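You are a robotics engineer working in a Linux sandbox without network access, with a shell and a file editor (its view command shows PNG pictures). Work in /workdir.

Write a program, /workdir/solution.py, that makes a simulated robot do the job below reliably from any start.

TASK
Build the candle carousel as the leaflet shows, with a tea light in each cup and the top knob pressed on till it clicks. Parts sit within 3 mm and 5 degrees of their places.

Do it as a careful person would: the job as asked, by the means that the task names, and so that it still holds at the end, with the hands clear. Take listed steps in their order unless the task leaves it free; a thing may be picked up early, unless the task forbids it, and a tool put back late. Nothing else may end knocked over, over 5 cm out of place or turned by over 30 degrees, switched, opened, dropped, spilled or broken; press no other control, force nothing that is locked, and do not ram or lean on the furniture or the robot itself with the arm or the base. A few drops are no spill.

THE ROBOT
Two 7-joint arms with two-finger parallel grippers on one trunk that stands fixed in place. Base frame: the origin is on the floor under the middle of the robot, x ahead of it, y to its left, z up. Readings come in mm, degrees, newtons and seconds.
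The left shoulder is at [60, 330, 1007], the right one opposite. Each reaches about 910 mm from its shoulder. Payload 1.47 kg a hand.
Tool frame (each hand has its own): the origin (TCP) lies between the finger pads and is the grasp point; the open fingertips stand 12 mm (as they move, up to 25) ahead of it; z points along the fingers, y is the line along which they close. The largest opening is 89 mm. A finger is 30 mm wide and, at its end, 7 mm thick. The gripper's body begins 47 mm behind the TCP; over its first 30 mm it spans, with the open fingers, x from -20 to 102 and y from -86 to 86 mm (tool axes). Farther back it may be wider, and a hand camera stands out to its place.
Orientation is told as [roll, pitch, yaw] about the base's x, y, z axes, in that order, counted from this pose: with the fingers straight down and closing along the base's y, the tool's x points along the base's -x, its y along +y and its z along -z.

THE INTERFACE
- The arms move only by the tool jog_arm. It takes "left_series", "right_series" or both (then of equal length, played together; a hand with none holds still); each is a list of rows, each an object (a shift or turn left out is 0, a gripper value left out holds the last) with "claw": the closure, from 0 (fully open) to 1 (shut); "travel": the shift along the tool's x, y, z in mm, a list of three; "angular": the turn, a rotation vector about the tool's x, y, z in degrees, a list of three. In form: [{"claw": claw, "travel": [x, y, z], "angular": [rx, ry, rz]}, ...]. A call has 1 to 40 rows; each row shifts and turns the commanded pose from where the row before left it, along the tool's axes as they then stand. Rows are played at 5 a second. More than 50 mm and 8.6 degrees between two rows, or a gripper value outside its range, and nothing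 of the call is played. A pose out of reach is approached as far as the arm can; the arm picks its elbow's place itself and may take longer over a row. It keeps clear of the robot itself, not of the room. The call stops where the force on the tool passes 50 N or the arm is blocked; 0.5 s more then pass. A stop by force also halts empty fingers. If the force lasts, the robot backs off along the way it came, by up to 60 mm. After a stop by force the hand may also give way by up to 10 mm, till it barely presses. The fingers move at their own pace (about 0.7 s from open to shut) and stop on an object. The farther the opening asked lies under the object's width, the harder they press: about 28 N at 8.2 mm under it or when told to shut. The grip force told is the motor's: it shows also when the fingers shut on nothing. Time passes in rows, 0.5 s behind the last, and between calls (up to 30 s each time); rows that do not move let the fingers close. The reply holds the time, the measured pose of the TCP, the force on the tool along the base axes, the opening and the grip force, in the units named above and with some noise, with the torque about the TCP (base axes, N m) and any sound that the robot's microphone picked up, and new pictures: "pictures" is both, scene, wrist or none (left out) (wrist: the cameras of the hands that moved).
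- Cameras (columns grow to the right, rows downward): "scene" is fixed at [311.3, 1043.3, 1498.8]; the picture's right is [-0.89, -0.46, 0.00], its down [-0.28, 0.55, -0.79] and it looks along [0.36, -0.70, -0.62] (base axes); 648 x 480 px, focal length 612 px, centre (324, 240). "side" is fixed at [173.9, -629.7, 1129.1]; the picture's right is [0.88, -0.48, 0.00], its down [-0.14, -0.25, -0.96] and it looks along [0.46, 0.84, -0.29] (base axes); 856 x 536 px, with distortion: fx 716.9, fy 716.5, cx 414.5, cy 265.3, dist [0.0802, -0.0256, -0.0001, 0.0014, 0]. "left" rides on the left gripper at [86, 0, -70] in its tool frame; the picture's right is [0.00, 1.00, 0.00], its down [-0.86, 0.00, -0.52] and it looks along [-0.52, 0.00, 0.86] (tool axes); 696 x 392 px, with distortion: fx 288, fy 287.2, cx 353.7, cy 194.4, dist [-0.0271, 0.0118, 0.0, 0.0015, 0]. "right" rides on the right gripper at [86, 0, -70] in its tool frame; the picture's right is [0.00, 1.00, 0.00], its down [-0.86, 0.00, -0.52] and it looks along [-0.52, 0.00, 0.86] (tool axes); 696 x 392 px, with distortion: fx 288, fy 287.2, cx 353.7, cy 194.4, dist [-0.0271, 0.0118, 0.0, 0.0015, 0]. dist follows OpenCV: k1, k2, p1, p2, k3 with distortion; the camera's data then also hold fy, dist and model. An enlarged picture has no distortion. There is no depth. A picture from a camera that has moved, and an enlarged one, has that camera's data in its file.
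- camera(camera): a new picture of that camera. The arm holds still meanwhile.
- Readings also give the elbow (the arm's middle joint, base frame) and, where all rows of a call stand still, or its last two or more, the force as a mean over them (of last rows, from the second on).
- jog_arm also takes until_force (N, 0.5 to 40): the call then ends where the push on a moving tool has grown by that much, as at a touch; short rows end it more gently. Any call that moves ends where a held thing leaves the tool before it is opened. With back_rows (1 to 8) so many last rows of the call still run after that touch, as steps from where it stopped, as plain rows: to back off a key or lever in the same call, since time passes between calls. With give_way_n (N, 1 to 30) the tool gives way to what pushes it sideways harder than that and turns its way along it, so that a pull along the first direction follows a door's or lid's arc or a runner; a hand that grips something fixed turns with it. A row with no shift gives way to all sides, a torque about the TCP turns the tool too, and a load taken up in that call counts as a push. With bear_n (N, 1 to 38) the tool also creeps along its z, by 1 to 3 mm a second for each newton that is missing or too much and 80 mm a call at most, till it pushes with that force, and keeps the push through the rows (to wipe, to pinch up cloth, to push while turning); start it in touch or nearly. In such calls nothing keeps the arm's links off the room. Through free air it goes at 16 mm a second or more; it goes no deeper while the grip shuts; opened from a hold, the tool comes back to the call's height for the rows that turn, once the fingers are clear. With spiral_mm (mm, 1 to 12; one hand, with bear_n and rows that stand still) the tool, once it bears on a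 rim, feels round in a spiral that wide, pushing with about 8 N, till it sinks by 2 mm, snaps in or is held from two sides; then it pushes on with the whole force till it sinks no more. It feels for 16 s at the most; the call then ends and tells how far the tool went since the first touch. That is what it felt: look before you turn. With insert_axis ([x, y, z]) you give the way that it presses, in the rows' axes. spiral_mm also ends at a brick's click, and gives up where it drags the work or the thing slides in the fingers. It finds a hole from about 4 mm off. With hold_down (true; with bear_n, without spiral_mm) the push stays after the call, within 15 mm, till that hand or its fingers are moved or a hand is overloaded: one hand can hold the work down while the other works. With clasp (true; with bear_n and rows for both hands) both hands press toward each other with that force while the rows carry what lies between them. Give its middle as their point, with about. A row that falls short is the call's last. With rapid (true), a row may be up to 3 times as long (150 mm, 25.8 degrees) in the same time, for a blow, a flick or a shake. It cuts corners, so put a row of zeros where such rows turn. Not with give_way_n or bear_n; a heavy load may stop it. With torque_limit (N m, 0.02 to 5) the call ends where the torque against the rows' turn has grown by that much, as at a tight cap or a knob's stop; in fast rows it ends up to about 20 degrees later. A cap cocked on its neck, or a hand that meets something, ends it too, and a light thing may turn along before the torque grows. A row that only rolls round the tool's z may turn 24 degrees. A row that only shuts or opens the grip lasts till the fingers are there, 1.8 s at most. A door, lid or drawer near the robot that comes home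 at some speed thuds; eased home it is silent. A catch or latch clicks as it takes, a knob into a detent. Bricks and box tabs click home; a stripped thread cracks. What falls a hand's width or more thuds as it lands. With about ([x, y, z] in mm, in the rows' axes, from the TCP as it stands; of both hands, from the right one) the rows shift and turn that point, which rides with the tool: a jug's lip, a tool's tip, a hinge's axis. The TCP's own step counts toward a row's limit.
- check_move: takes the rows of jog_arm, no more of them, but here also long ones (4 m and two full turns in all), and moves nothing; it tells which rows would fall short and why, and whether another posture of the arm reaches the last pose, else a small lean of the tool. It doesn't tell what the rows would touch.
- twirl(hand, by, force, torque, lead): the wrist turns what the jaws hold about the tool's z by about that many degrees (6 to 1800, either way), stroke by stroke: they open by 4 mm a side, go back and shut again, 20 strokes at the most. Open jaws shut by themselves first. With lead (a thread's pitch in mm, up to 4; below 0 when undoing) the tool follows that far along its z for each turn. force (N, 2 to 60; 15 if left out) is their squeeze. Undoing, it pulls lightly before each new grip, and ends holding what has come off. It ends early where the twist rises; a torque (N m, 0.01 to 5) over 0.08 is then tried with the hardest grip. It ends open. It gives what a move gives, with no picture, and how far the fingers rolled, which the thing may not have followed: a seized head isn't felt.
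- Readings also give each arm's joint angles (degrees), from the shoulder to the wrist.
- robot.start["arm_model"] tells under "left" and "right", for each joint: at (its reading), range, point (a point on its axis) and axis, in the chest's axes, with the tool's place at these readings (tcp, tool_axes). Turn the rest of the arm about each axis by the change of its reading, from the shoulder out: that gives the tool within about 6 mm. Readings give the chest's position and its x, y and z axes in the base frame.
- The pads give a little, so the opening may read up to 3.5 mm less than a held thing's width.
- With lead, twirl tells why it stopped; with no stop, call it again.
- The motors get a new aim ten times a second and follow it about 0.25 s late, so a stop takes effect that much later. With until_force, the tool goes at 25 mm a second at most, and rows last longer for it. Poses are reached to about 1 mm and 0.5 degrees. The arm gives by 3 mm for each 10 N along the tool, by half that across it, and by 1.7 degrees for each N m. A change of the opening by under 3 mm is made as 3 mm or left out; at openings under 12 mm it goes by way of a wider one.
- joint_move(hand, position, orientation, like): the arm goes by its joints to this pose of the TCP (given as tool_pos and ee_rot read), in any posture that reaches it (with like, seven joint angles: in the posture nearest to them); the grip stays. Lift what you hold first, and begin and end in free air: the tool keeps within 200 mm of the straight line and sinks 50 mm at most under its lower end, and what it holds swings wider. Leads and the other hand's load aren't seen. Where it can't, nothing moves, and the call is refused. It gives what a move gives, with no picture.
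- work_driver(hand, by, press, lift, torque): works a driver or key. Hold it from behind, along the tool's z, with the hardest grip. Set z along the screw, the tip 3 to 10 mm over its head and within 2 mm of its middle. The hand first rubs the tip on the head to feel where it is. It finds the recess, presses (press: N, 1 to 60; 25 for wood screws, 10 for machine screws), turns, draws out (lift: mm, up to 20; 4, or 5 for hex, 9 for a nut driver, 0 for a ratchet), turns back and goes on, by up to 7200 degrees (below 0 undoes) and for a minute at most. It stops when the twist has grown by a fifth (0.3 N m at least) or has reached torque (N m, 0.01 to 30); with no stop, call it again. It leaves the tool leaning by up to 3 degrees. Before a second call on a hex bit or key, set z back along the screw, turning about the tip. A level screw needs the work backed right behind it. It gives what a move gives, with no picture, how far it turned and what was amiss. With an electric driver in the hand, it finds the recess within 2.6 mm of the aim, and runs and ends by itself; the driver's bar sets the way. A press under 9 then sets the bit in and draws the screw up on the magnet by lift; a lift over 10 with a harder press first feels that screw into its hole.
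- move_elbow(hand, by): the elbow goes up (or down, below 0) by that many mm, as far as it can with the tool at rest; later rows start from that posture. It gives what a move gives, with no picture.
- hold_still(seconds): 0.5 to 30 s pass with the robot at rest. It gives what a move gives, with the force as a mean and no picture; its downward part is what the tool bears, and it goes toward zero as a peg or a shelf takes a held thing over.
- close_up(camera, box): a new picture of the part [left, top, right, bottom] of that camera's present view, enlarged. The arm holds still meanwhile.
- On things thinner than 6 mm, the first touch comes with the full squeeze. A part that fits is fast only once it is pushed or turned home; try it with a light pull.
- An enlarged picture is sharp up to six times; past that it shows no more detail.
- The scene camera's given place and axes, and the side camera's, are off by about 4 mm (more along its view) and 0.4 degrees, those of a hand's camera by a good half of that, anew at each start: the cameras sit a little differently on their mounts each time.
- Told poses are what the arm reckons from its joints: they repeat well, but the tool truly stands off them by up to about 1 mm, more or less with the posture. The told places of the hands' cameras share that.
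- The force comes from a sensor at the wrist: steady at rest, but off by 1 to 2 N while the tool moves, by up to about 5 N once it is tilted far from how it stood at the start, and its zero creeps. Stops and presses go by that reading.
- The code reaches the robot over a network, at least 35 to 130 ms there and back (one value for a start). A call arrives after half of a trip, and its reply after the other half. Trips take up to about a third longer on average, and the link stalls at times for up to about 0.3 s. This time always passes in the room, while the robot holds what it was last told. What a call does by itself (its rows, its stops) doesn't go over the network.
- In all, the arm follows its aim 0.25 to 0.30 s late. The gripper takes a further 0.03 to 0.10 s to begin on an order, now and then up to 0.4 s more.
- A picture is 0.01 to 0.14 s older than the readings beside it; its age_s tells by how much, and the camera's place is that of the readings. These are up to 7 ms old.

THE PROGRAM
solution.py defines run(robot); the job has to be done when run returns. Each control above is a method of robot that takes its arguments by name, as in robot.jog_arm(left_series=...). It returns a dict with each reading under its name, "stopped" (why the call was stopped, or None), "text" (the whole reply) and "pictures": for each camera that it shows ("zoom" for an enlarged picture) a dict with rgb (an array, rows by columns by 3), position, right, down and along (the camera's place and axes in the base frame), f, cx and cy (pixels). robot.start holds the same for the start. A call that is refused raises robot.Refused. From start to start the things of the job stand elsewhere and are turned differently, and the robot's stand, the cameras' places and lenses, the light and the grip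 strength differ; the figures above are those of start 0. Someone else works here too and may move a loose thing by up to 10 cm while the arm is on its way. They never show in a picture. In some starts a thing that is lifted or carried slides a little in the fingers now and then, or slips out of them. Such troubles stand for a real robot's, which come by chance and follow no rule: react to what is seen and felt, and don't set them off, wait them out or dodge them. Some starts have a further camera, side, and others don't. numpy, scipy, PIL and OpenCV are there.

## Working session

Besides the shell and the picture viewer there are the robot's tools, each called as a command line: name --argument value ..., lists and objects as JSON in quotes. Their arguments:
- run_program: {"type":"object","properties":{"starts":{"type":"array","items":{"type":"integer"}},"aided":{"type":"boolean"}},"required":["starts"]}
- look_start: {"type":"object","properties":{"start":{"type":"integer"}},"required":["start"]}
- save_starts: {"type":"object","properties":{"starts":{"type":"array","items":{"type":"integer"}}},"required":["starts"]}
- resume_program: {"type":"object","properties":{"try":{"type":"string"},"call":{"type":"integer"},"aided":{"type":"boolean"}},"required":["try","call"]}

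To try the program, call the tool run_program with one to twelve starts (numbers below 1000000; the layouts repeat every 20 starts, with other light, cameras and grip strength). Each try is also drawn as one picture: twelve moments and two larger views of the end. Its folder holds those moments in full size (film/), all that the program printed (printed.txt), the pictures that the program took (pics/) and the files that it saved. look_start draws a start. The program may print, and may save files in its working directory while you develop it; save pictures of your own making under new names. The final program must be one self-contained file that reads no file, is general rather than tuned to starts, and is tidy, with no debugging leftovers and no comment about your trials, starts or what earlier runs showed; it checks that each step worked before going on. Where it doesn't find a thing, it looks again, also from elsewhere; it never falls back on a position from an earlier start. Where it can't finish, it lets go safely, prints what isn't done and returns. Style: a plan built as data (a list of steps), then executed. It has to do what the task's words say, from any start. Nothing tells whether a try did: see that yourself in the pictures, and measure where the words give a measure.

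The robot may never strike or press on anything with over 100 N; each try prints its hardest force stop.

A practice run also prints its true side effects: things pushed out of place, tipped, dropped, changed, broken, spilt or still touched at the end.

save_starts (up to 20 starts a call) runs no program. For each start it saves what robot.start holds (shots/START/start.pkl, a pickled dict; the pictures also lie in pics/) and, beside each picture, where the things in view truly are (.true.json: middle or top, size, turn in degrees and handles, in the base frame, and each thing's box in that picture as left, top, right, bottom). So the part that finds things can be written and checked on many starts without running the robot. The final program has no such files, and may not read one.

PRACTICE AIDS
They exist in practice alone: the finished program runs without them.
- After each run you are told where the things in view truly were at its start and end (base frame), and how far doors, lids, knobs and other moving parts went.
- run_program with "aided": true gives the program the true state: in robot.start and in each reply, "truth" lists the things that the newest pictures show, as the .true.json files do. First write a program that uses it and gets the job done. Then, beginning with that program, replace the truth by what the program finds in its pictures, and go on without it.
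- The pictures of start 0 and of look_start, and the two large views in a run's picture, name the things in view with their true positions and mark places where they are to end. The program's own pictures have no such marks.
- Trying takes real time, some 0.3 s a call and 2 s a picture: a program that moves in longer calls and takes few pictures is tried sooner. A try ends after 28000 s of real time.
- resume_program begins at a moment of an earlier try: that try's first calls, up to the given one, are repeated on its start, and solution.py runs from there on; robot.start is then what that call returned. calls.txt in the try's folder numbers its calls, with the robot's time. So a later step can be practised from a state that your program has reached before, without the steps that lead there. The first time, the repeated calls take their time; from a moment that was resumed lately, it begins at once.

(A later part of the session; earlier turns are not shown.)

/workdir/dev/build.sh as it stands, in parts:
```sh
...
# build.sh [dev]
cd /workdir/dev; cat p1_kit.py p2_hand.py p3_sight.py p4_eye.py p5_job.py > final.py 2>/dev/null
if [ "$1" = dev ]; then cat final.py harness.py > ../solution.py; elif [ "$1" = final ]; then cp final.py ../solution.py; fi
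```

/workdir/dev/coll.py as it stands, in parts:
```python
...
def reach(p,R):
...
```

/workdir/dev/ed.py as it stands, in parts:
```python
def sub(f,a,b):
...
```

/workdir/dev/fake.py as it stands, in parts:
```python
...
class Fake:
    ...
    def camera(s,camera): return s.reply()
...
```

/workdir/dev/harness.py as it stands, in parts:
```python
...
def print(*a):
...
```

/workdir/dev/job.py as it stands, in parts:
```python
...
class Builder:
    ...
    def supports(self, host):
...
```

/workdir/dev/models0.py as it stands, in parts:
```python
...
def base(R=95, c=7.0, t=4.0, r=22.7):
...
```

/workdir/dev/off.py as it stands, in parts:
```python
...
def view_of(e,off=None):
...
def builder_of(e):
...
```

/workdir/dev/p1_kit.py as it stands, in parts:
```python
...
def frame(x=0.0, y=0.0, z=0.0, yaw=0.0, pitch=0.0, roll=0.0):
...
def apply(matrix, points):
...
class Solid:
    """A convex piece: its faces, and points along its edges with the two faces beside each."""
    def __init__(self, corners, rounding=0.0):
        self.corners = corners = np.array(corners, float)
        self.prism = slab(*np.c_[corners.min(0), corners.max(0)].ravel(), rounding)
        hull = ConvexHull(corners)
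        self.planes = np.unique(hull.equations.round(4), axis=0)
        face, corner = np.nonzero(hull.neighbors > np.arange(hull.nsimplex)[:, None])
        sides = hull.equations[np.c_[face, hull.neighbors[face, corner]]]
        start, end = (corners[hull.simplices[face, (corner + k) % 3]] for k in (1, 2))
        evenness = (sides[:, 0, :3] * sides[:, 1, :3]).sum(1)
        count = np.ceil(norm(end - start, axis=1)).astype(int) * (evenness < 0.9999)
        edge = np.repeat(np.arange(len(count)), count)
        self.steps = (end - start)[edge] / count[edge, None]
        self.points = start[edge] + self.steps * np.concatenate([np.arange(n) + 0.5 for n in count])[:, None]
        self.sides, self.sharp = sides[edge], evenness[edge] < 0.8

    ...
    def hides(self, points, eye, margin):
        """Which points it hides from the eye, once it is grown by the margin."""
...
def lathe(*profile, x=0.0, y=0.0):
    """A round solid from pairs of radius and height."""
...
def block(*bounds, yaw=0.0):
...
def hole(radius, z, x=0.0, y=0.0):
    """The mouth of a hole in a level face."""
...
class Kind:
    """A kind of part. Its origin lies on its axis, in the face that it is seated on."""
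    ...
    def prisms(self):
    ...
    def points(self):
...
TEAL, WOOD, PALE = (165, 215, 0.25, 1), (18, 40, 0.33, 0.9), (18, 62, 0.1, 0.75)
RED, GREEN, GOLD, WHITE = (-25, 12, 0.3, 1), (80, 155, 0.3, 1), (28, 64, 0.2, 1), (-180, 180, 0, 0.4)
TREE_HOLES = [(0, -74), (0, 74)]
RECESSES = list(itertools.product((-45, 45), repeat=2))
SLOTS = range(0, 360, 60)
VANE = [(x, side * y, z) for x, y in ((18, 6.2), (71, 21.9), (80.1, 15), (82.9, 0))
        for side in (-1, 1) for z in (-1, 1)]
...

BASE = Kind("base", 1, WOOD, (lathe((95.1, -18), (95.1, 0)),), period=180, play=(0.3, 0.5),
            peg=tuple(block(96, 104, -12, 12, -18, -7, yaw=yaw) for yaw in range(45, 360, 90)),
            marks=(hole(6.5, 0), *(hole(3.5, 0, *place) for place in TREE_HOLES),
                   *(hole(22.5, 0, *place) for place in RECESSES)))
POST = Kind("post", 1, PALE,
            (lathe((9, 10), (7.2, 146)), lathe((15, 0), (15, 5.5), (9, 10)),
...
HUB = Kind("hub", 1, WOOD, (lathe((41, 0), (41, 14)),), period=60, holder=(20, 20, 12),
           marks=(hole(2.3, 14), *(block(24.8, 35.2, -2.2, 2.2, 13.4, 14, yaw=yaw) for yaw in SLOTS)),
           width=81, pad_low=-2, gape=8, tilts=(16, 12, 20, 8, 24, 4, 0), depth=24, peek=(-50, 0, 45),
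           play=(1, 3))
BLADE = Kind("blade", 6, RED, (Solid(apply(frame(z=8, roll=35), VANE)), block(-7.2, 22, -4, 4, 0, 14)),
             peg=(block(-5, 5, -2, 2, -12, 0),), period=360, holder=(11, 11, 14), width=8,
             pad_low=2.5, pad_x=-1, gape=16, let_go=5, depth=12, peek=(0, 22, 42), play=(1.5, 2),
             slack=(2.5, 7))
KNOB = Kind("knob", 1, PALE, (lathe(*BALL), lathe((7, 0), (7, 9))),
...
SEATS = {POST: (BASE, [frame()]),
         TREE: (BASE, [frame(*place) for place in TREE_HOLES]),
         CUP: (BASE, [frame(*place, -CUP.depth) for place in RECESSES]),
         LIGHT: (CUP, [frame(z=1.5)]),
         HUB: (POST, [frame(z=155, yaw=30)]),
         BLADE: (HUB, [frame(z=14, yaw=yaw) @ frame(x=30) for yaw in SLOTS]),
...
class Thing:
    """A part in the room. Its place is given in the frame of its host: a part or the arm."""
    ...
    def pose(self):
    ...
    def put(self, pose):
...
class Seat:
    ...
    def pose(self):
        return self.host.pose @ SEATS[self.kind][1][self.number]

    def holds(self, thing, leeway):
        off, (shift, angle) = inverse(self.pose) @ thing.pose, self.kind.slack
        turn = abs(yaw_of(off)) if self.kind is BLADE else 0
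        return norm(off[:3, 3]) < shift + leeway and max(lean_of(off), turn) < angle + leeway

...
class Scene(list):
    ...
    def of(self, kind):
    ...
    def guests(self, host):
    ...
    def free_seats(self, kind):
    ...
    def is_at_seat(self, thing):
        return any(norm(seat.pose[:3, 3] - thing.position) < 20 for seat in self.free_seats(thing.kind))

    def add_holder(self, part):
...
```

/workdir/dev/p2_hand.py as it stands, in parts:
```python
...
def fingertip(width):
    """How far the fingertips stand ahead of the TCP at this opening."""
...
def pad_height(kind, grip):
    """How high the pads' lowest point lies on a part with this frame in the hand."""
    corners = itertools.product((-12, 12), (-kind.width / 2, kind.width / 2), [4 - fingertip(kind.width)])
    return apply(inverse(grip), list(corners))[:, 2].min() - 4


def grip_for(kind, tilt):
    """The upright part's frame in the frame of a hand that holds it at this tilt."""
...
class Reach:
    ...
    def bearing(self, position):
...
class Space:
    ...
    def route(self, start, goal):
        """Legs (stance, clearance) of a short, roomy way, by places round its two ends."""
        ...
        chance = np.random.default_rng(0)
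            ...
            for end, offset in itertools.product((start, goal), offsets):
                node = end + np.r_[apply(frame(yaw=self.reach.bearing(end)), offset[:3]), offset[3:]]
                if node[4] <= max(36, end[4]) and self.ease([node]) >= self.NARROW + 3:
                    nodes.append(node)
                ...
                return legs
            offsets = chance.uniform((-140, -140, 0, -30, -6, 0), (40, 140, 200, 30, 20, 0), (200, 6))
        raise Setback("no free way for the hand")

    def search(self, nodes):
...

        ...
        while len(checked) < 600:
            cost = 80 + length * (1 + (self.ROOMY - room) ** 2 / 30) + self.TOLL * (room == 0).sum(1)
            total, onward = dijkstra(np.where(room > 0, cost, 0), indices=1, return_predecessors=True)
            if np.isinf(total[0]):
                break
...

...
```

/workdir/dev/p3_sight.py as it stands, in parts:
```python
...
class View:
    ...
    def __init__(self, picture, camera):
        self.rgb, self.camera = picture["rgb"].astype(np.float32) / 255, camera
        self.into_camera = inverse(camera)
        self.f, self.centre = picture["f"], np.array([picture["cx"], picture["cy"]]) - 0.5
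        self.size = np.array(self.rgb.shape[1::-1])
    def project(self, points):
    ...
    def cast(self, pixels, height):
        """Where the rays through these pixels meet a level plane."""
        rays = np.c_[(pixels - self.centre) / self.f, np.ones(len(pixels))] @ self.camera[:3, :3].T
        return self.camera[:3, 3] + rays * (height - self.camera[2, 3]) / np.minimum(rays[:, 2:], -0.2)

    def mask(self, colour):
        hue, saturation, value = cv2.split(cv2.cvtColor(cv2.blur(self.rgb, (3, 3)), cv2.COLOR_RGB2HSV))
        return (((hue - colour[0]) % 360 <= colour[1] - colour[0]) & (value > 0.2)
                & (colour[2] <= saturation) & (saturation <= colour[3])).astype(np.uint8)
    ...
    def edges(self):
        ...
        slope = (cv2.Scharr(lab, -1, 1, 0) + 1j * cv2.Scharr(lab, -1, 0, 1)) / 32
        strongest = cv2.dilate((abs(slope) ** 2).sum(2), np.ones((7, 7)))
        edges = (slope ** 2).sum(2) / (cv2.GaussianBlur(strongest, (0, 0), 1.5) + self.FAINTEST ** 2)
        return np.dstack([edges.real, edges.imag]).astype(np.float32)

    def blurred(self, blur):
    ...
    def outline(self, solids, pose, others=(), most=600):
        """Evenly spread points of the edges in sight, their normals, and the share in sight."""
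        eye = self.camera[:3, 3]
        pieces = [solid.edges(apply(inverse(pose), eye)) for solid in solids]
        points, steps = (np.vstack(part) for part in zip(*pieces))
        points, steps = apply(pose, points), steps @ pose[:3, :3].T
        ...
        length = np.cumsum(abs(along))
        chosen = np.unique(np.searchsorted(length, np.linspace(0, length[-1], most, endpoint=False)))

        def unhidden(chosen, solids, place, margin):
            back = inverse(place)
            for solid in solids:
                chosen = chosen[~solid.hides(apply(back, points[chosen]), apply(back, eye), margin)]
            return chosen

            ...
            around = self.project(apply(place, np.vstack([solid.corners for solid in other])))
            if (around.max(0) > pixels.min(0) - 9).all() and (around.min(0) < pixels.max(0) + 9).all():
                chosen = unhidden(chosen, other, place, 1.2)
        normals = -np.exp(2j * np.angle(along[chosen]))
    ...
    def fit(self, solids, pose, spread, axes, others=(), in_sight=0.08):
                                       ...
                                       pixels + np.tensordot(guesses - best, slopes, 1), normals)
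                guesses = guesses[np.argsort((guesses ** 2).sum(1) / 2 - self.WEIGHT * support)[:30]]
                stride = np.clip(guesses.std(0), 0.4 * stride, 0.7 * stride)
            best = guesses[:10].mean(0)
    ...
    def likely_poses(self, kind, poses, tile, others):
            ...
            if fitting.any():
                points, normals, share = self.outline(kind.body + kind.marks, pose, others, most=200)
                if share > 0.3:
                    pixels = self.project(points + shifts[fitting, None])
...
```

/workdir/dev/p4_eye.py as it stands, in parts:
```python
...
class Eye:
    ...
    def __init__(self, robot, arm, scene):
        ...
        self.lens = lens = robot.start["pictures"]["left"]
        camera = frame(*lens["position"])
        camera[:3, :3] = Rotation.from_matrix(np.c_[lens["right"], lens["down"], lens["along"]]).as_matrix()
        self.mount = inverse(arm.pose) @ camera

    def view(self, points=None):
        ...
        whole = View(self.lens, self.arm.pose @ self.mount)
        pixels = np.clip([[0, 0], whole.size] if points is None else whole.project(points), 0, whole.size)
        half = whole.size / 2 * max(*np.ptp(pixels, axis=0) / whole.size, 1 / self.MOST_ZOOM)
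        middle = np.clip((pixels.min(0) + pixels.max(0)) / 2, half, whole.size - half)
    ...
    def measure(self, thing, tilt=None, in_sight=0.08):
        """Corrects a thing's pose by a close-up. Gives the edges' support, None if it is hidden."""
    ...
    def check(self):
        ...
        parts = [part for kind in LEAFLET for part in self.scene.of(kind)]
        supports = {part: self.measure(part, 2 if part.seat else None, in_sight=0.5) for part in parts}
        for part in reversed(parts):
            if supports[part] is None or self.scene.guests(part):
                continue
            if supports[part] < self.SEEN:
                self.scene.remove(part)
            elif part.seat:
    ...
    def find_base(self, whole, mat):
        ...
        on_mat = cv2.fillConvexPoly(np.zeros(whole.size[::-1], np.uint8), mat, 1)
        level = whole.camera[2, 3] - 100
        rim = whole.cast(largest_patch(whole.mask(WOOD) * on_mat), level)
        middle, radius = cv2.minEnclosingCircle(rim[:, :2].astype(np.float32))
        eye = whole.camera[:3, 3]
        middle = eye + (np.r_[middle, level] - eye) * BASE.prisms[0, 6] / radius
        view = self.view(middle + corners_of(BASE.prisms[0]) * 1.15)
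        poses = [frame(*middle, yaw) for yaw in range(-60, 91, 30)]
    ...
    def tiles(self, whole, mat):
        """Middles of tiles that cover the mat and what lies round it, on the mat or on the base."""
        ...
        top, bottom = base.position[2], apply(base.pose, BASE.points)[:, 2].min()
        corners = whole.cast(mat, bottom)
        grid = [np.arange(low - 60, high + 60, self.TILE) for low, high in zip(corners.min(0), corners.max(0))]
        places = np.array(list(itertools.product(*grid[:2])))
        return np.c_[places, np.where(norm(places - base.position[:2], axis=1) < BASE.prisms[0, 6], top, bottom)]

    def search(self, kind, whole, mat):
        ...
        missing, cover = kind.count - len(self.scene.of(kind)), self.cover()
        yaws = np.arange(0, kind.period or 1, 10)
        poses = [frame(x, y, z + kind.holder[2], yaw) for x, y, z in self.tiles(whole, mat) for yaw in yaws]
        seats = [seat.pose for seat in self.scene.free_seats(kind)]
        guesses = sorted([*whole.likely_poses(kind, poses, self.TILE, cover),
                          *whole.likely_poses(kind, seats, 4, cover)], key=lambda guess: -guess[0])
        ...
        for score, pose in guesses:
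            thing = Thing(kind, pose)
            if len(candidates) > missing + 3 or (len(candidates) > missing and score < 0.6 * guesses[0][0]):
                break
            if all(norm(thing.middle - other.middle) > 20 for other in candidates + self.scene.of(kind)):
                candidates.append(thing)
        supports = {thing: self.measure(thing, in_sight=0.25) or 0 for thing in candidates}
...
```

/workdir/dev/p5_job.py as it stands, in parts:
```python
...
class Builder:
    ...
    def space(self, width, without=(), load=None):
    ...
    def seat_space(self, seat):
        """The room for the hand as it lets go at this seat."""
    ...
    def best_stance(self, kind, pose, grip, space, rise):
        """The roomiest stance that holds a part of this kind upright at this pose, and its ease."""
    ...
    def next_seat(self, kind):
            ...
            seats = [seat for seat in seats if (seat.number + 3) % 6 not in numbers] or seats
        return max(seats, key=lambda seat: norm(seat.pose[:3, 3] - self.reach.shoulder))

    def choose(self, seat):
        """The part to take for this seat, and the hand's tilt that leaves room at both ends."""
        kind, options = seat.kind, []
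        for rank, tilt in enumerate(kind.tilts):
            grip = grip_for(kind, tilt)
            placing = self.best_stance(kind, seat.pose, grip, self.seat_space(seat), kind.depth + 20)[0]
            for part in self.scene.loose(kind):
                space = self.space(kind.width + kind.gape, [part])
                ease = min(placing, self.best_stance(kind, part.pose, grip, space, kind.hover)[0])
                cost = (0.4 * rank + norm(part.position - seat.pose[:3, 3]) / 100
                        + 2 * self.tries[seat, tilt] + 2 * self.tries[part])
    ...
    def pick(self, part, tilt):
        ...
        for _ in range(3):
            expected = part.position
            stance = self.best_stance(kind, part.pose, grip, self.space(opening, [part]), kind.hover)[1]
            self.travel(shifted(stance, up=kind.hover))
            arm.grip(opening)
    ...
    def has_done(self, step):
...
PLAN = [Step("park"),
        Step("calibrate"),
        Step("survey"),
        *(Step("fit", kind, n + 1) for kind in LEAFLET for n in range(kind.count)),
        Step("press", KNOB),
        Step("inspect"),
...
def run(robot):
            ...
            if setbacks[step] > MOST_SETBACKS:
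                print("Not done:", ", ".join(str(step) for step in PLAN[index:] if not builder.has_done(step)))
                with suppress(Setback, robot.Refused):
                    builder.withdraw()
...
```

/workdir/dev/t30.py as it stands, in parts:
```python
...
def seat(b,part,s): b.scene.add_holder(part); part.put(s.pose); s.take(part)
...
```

```bash
cd /workdir/dev && python - <<'E'
from ed import sub
f='p1_kit.py'
sub(f,'''        self.points = start[edge] + self.steps * np.concatenate([np.arange(n) + 0.5 for n in count])[:, None]
''','''        places = np.concatenate([np.arange(n) + 0.5 for n in count])
        self.points = start[edge] + self.steps * places[:, None]
''')
sub(f,'''RED, GREEN, GOLD, WHITE = (-25, 12, 0.3, 1), (80, 155, 0.3, 1), (28, 64, 0.2, 1), (-180, 180, 0, 0.4)
''','''RED, GREEN, GOLD = (-25, 12, 0.3, 1), (80, 155, 0.3, 1), (28, 64, 0.2, 1)
WHITE = (-180, 180, 0, 0.4)
''')
sub(f,'''           marks=(hole(2.3, 14), *(block(24.8, 35.2, -2.2, 2.2, 13.4, 14, yaw=yaw) for yaw in SLOTS)),
           width=81, pad_low=-2, gape=8, tilts=(16, 12, 20, 8, 24, 4, 0), depth=24, peek=(-50, 0, 45),
           play=(1, 3))
BLADE = Kind("blade", 6, RED, (Solid(apply(frame(z=8, roll=35), VANE)), block(-7.2, 22, -4, 4, 0, 14)),
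''','''           marks=(hole(2.3, 14),
                  *(block(24.8, 35.2, -2.2, 2.2, 13.4, 14, yaw=yaw) for yaw in SLOTS)),
           width=81, pad_low=-2, gape=8, tilts=(16, 12, 20, 8, 24, 4, 0), depth=24,
           peek=(-50, 0, 45), play=(1, 3))
BLADE = Kind("blade", 6, RED,
             (Solid(apply(frame(z=8, roll=35), VANE)), block(-7.2, 22, -4, 4, 0, 14)),
''')
sub(f,'''        return any(norm(seat.pose[:3, 3] - thing.position) < 20 for seat in self.free_seats(thing.kind))
''','''        return any(norm(seat.position - thing.position) < 20 for seat in self.free_seats(thing.kind))
''')
sub(f,'''        return any(norm(seat.position - thing.position) < 20 for seat in self.free_seats(thing.kind))
''','''        seats = self.free_seats(thing.kind)
        return any(norm(seat.position - thing.position) < 20 for seat in seats)
''')
sub(f,'''        return self.host.pose @ SEATS[self.kind][1][self.number]
''','''        return self.host.pose @ SEATS[self.kind][1][self.number]

    @property
    def position(self):
        return self.pose[:3, 3]
''')
f='p2_hand.py'
sub(f,'''    corners = itertools.product((-12, 12), (-kind.width / 2, kind.width / 2), [4 - fingertip(kind.width)])
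    return apply(inverse(grip), list(corners))[:, 2].min() - 4
''','''    half = kind.width / 2
    corners = list(itertools.product((-12, 12), (-half, half), [4 - fingertip(kind.width)]))
    return apply(inverse(grip), corners)[:, 2].min() - 4
''')
sub(f,'''                node = end + np.r_[apply(frame(yaw=self.reach.bearing(end)), offset[:3]), offset[3:]]
''','''                outward = frame(yaw=self.reach.bearing(end))
                node = end + np.r_[apply(outward, offset[:3]), offset[3:]]
''')
sub(f,'''            offsets = chance.uniform((-140, -140, 0, -30, -6, 0), (40, 140, 200, 30, 20, 0), (200, 6))
''','''            offsets = chance.uniform((-140, -140, 0, -30, -6, 0), (40, 140, 200, 30, 20, 0),
                                     size=(200, 6))
''')
sub(f,'''            cost = 80 + length * (1 + (self.ROOMY - room) ** 2 / 30) + self.TOLL * (room == 0).sum(1)
            total, onward = dijkstra(np.where(room > 0, cost, 0), indices=1, return_predecessors=True)
''','''            tolls = self.TOLL * (room == 0).sum(1)
            cost = np.where(room > 0, 80 + length * (1 + (self.ROOMY - room) ** 2 / 30) + tolls, 0)
            total, onward = dijkstra(cost, indices=1, return_predecessors=True)
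''')
f='p3_sight.py'
sub(f,'''        return self.camera[:3, 3] + rays * (height - self.camera[2, 3]) / np.minimum(rays[:, 2:], -0.2)
''','''        return self.eye + rays * (height - self.eye[2]) / np.minimum(rays[:, 2:], -0.2)
''')
sub(f,'''        self.into_camera = inverse(camera)
''','''        self.eye, self.into_camera = camera[:3, 3], inverse(camera)
''')
sub(f,'''        hue, saturation, value = cv2.split(cv2.cvtColor(cv2.blur(self.rgb, (3, 3)), cv2.COLOR_RGB2HSV))
''','''        hsv = cv2.cvtColor(cv2.blur(self.rgb, (3, 3)), cv2.COLOR_RGB2HSV)
        hue, saturation, value = cv2.split(hsv)
''')
sub(f,'''        strongest = cv2.dilate((abs(slope) ** 2).sum(2), np.ones((7, 7)))
        edges = (slope ** 2).sum(2) / (cv2.GaussianBlur(strongest, (0, 0), 1.5) + self.FAINTEST ** 2)
''','''        strongest = cv2.dilate((abs(slope) ** 2).sum(2), np.ones((7, 7)))
        strongest = cv2.GaussianBlur(strongest, (0, 0), 1.5)
        edges = (slope ** 2).sum(2) / (strongest + self.FAINTEST ** 2)
''')
sub(f,'''        eye = self.camera[:3, 3]
        pieces = [solid.edges(apply(inverse(pose), eye)) for solid in solids]
''','''        pieces = [solid.edges(apply(inverse(pose), self.eye)) for solid in solids]
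''')
sub(f,'''        chosen = np.unique(np.searchsorted(length, np.linspace(0, length[-1], most, endpoint=False)))
''','''        chosen = np.unique(length.searchsorted(np.linspace(0, length[-1], most, endpoint=False)))
''')
sub(f,'''            back = inverse(place)
            for solid in solids:
                chosen = chosen[~solid.hides(apply(back, points[chosen]), apply(back, eye), margin)]
''','''            local, eye = apply(inverse(place), points), apply(inverse(place), self.eye)
            for solid in solids:
                chosen = chosen[~solid.hides(local[chosen], eye, margin)]
''')
sub(f,'''            if (around.max(0) > pixels.min(0) - 9).all() and (around.min(0) < pixels.max(0) + 9).all():
''','''            if all(around.max(0) > pixels.min(0) - 9) and all(around.min(0) < pixels.max(0) + 9):
''')
sub(f,'''                guesses = guesses[np.argsort((guesses ** 2).sum(1) / 2 - self.WEIGHT * support)[:30]]
''','''                cost = (guesses ** 2).sum(1) / 2 - self.WEIGHT * support
                guesses = guesses[cost.argsort()[:30]]
''')
sub(f,'''                points, normals, share = self.outline(kind.body + kind.marks, pose, others, most=200)
''','''                points, normals, share = self.outline(kind.body + kind.marks, pose, others, 200)
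''')
f='p4_eye.py'
sub(f,'''        camera = frame(*lens["position"])
        camera[:3, :3] = Rotation.from_matrix(np.c_[lens["right"], lens["down"], lens["along"]]).as_matrix()
''','''        camera, axes = frame(*lens["position"]), np.c_[lens["right"], lens["down"], lens["along"]]
        camera[:3, :3] = Rotation.from_matrix(axes).as_matrix()
''')
sub(f,'''        pixels = np.clip([[0, 0], whole.size] if points is None else whole.project(points), 0, whole.size)
''','''        pixels = [[0, 0], whole.size] if points is None else whole.project(points)
        pixels = np.clip(pixels, 0, whole.size)
''')
sub(f,'''        supports = {part: self.measure(part, 2 if part.seat else None, in_sight=0.5) for part in parts}
        for part in reversed(parts):
            if supports[part] is None or self.scene.guests(part):
                continue
            if supports[part] < self.SEEN:
''','''        supports = [self.measure(part, 2 if part.seat else None, in_sight=0.5) for part in parts]
        for part, support in reversed(list(zip(parts, supports))):
            if support is None or self.scene.guests(part):
                continue
            if support < self.SEEN:
''')
sub(f,'''        level = whole.camera[2, 3] - 100
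''','''        level = whole.eye[2] - 100
''')
sub(f,'''        eye = whole.camera[:3, 3]
        middle = eye + (np.r_[middle, level] - eye) * BASE.prisms[0, 6] / radius
''','''        middle = whole.eye + (np.r_[middle, level] - whole.eye) * BASE_RADIUS / radius
''')
sub(f,'''        corners = whole.cast(mat, bottom)
        grid = [np.arange(low - 60, high + 60, self.TILE) for low, high in zip(corners.min(0), corners.max(0))]
        places = np.array(list(itertools.product(*grid[:2])))
        return np.c_[places, np.where(norm(places - base.position[:2], axis=1) < BASE.prisms[0, 6], top, bottom)]
''','''        grid = [np.arange(side.min() - 60, side.max() + 60, self.TILE)
                for side in whole.cast(mat, bottom).T[:2]]
        places = np.array(list(itertools.product(*grid)))
        on_base = norm(places - base.position[:2], axis=1) < BASE_RADIUS
        return np.c_[places, np.where(on_base, top, bottom)]
''')
sub(f,'''        yaws = np.arange(0, kind.period or 1, 10)
        poses = [frame(x, y, z + kind.holder[2], yaw) for x, y, z in self.tiles(whole, mat) for yaw in yaws]
''','''        poses = [frame(x, y, z + kind.holder[2], yaw) for x, y, z in self.tiles(whole, mat)
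                 for yaw in np.arange(0, kind.period or 1, 10)]
''')
sub(f,'''            thing = Thing(kind, pose)
            if len(candidates) > missing + 3 or (len(candidates) > missing and score < 0.6 * guesses[0][0]):
                break
            if all(norm(thing.middle - other.middle) > 20 for other in candidates + self.scene.of(kind)):
''','''            if len(candidates) > missing + (3 if score >= 0.6 * guesses[0][0] else 0):
                break
            thing, known = Thing(kind, pose), candidates + self.scene.of(kind)
            if all(norm(thing.middle - other.middle) > 20 for other in known):
''')
f='p1_kit.py'
sub(f,'''TREE_HOLES = [(0, -74), (0, 74)]
''','''BASE_RADIUS = 95.1
TREE_HOLES = [(0, -74), (0, 74)]
''')
sub(f,'''BASE = Kind("base", 1, WOOD, (lathe((95.1, -18), (95.1, 0)),), period=180, play=(0.3, 0.5),
            peg=tuple(block(96, 104, -12, 12, -18, -7, yaw=yaw) for yaw in range(45, 360, 90)),
            marks=(hole(6.5, 0), *(hole(3.5, 0, *place) for place in TREE_HOLES),
                   *(hole(22.5, 0, *place) for place in RECESSES)))
''','''BASE = Kind("base", 1, WOOD, (lathe((BASE_RADIUS, -18), (BASE_RADIUS, 0)),),
            peg=tuple(block(96, 104, -12, 12, -18, -7, yaw=yaw) for yaw in range(45, 360, 90)),
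            marks=(hole(6.5, 0), *(hole(3.5, 0, *place) for place in TREE_HOLES),
                   *(hole(22.5, 0, *place) for place in RECESSES)), period=180, play=(0.3, 0.5))
''')
f='p5_job.py'
sub(f,'''        return max(seats, key=lambda seat: norm(seat.pose[:3, 3] - self.reach.shoulder))''','''        return max(seats, key=lambda seat: norm(seat.position - self.reach.shoulder))''')
sub(f,'''        kind, options = seat.kind, []
        for rank, tilt in enumerate(kind.tilts):
            grip = grip_for(kind, tilt)
            placing = self.best_stance(kind, seat.pose, grip, self.seat_space(seat), kind.depth + 20)[0]
''','''        kind, round_seat, options = seat.kind, self.seat_space(seat), []
        for rank, tilt in enumerate(kind.tilts):
            grip = grip_for(kind, tilt)
            placing = self.best_stance(kind, seat.pose, grip, round_seat, kind.depth + 20)[0]
''')
sub(f,'norm(part.position - seat.pose[:3, 3]) / 100','norm(part.position - seat.position) / 100')
sub(f,'''            expected = part.position
            stance = self.best_stance(kind, part.pose, grip, self.space(opening, [part]), kind.hover)[1]
''','''            expected, space = part.position, self.space(opening, [part])
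            stance = self.best_stance(kind, part.pose, grip, space, kind.hover)[1]
''')
sub(f,'''                print("Not done:", ", ".join(str(step) for step in PLAN[index:] if not builder.has_done(step)))
''','''                undone = itertools.filterfalse(builder.has_done, PLAN[index:])
                print("Not done:", ", ".join(map(str, undone)))
''')
E
./build.sh dev; awk 'length>100 {print FILENAME":"FNR": "length": "$0}' p?_*.py; cat > t40.py <<'E'
from off import *
L=raw('026_start75')
d=[]
for e in L[5:120:6]:
    if 'after' not in e or e['q'] is None or e['index'] is None: continue
    b=builder_of(e); t=b.scene[e['index']]; t.put(e['before']); v=view_of(e); b.eye.view=lambda p=None:v
    q=b.eye.measure(t, 2 if t.seat else None)
    d.append((round(float(q-e['q']),2), round(float(norm(t.pose[:3,3]-e['after'][:3,3])),1)))
print(d)
E
python t40.py
```

```text
[(-0.0, 0.0), (0.0, 0.0), (-0.0, 0.0), (-0.0, 0.0), (-0.0, 0.0), (-0.0, 0.0), (-0.01, 0.1), (0.0, 0.0), (-0.0, 0.1), (-0.0, 0.0), (-0.0, 0.0), (-0.0, 0.0), (-0.0, 0.0), (-0.0, 0.0)]
```

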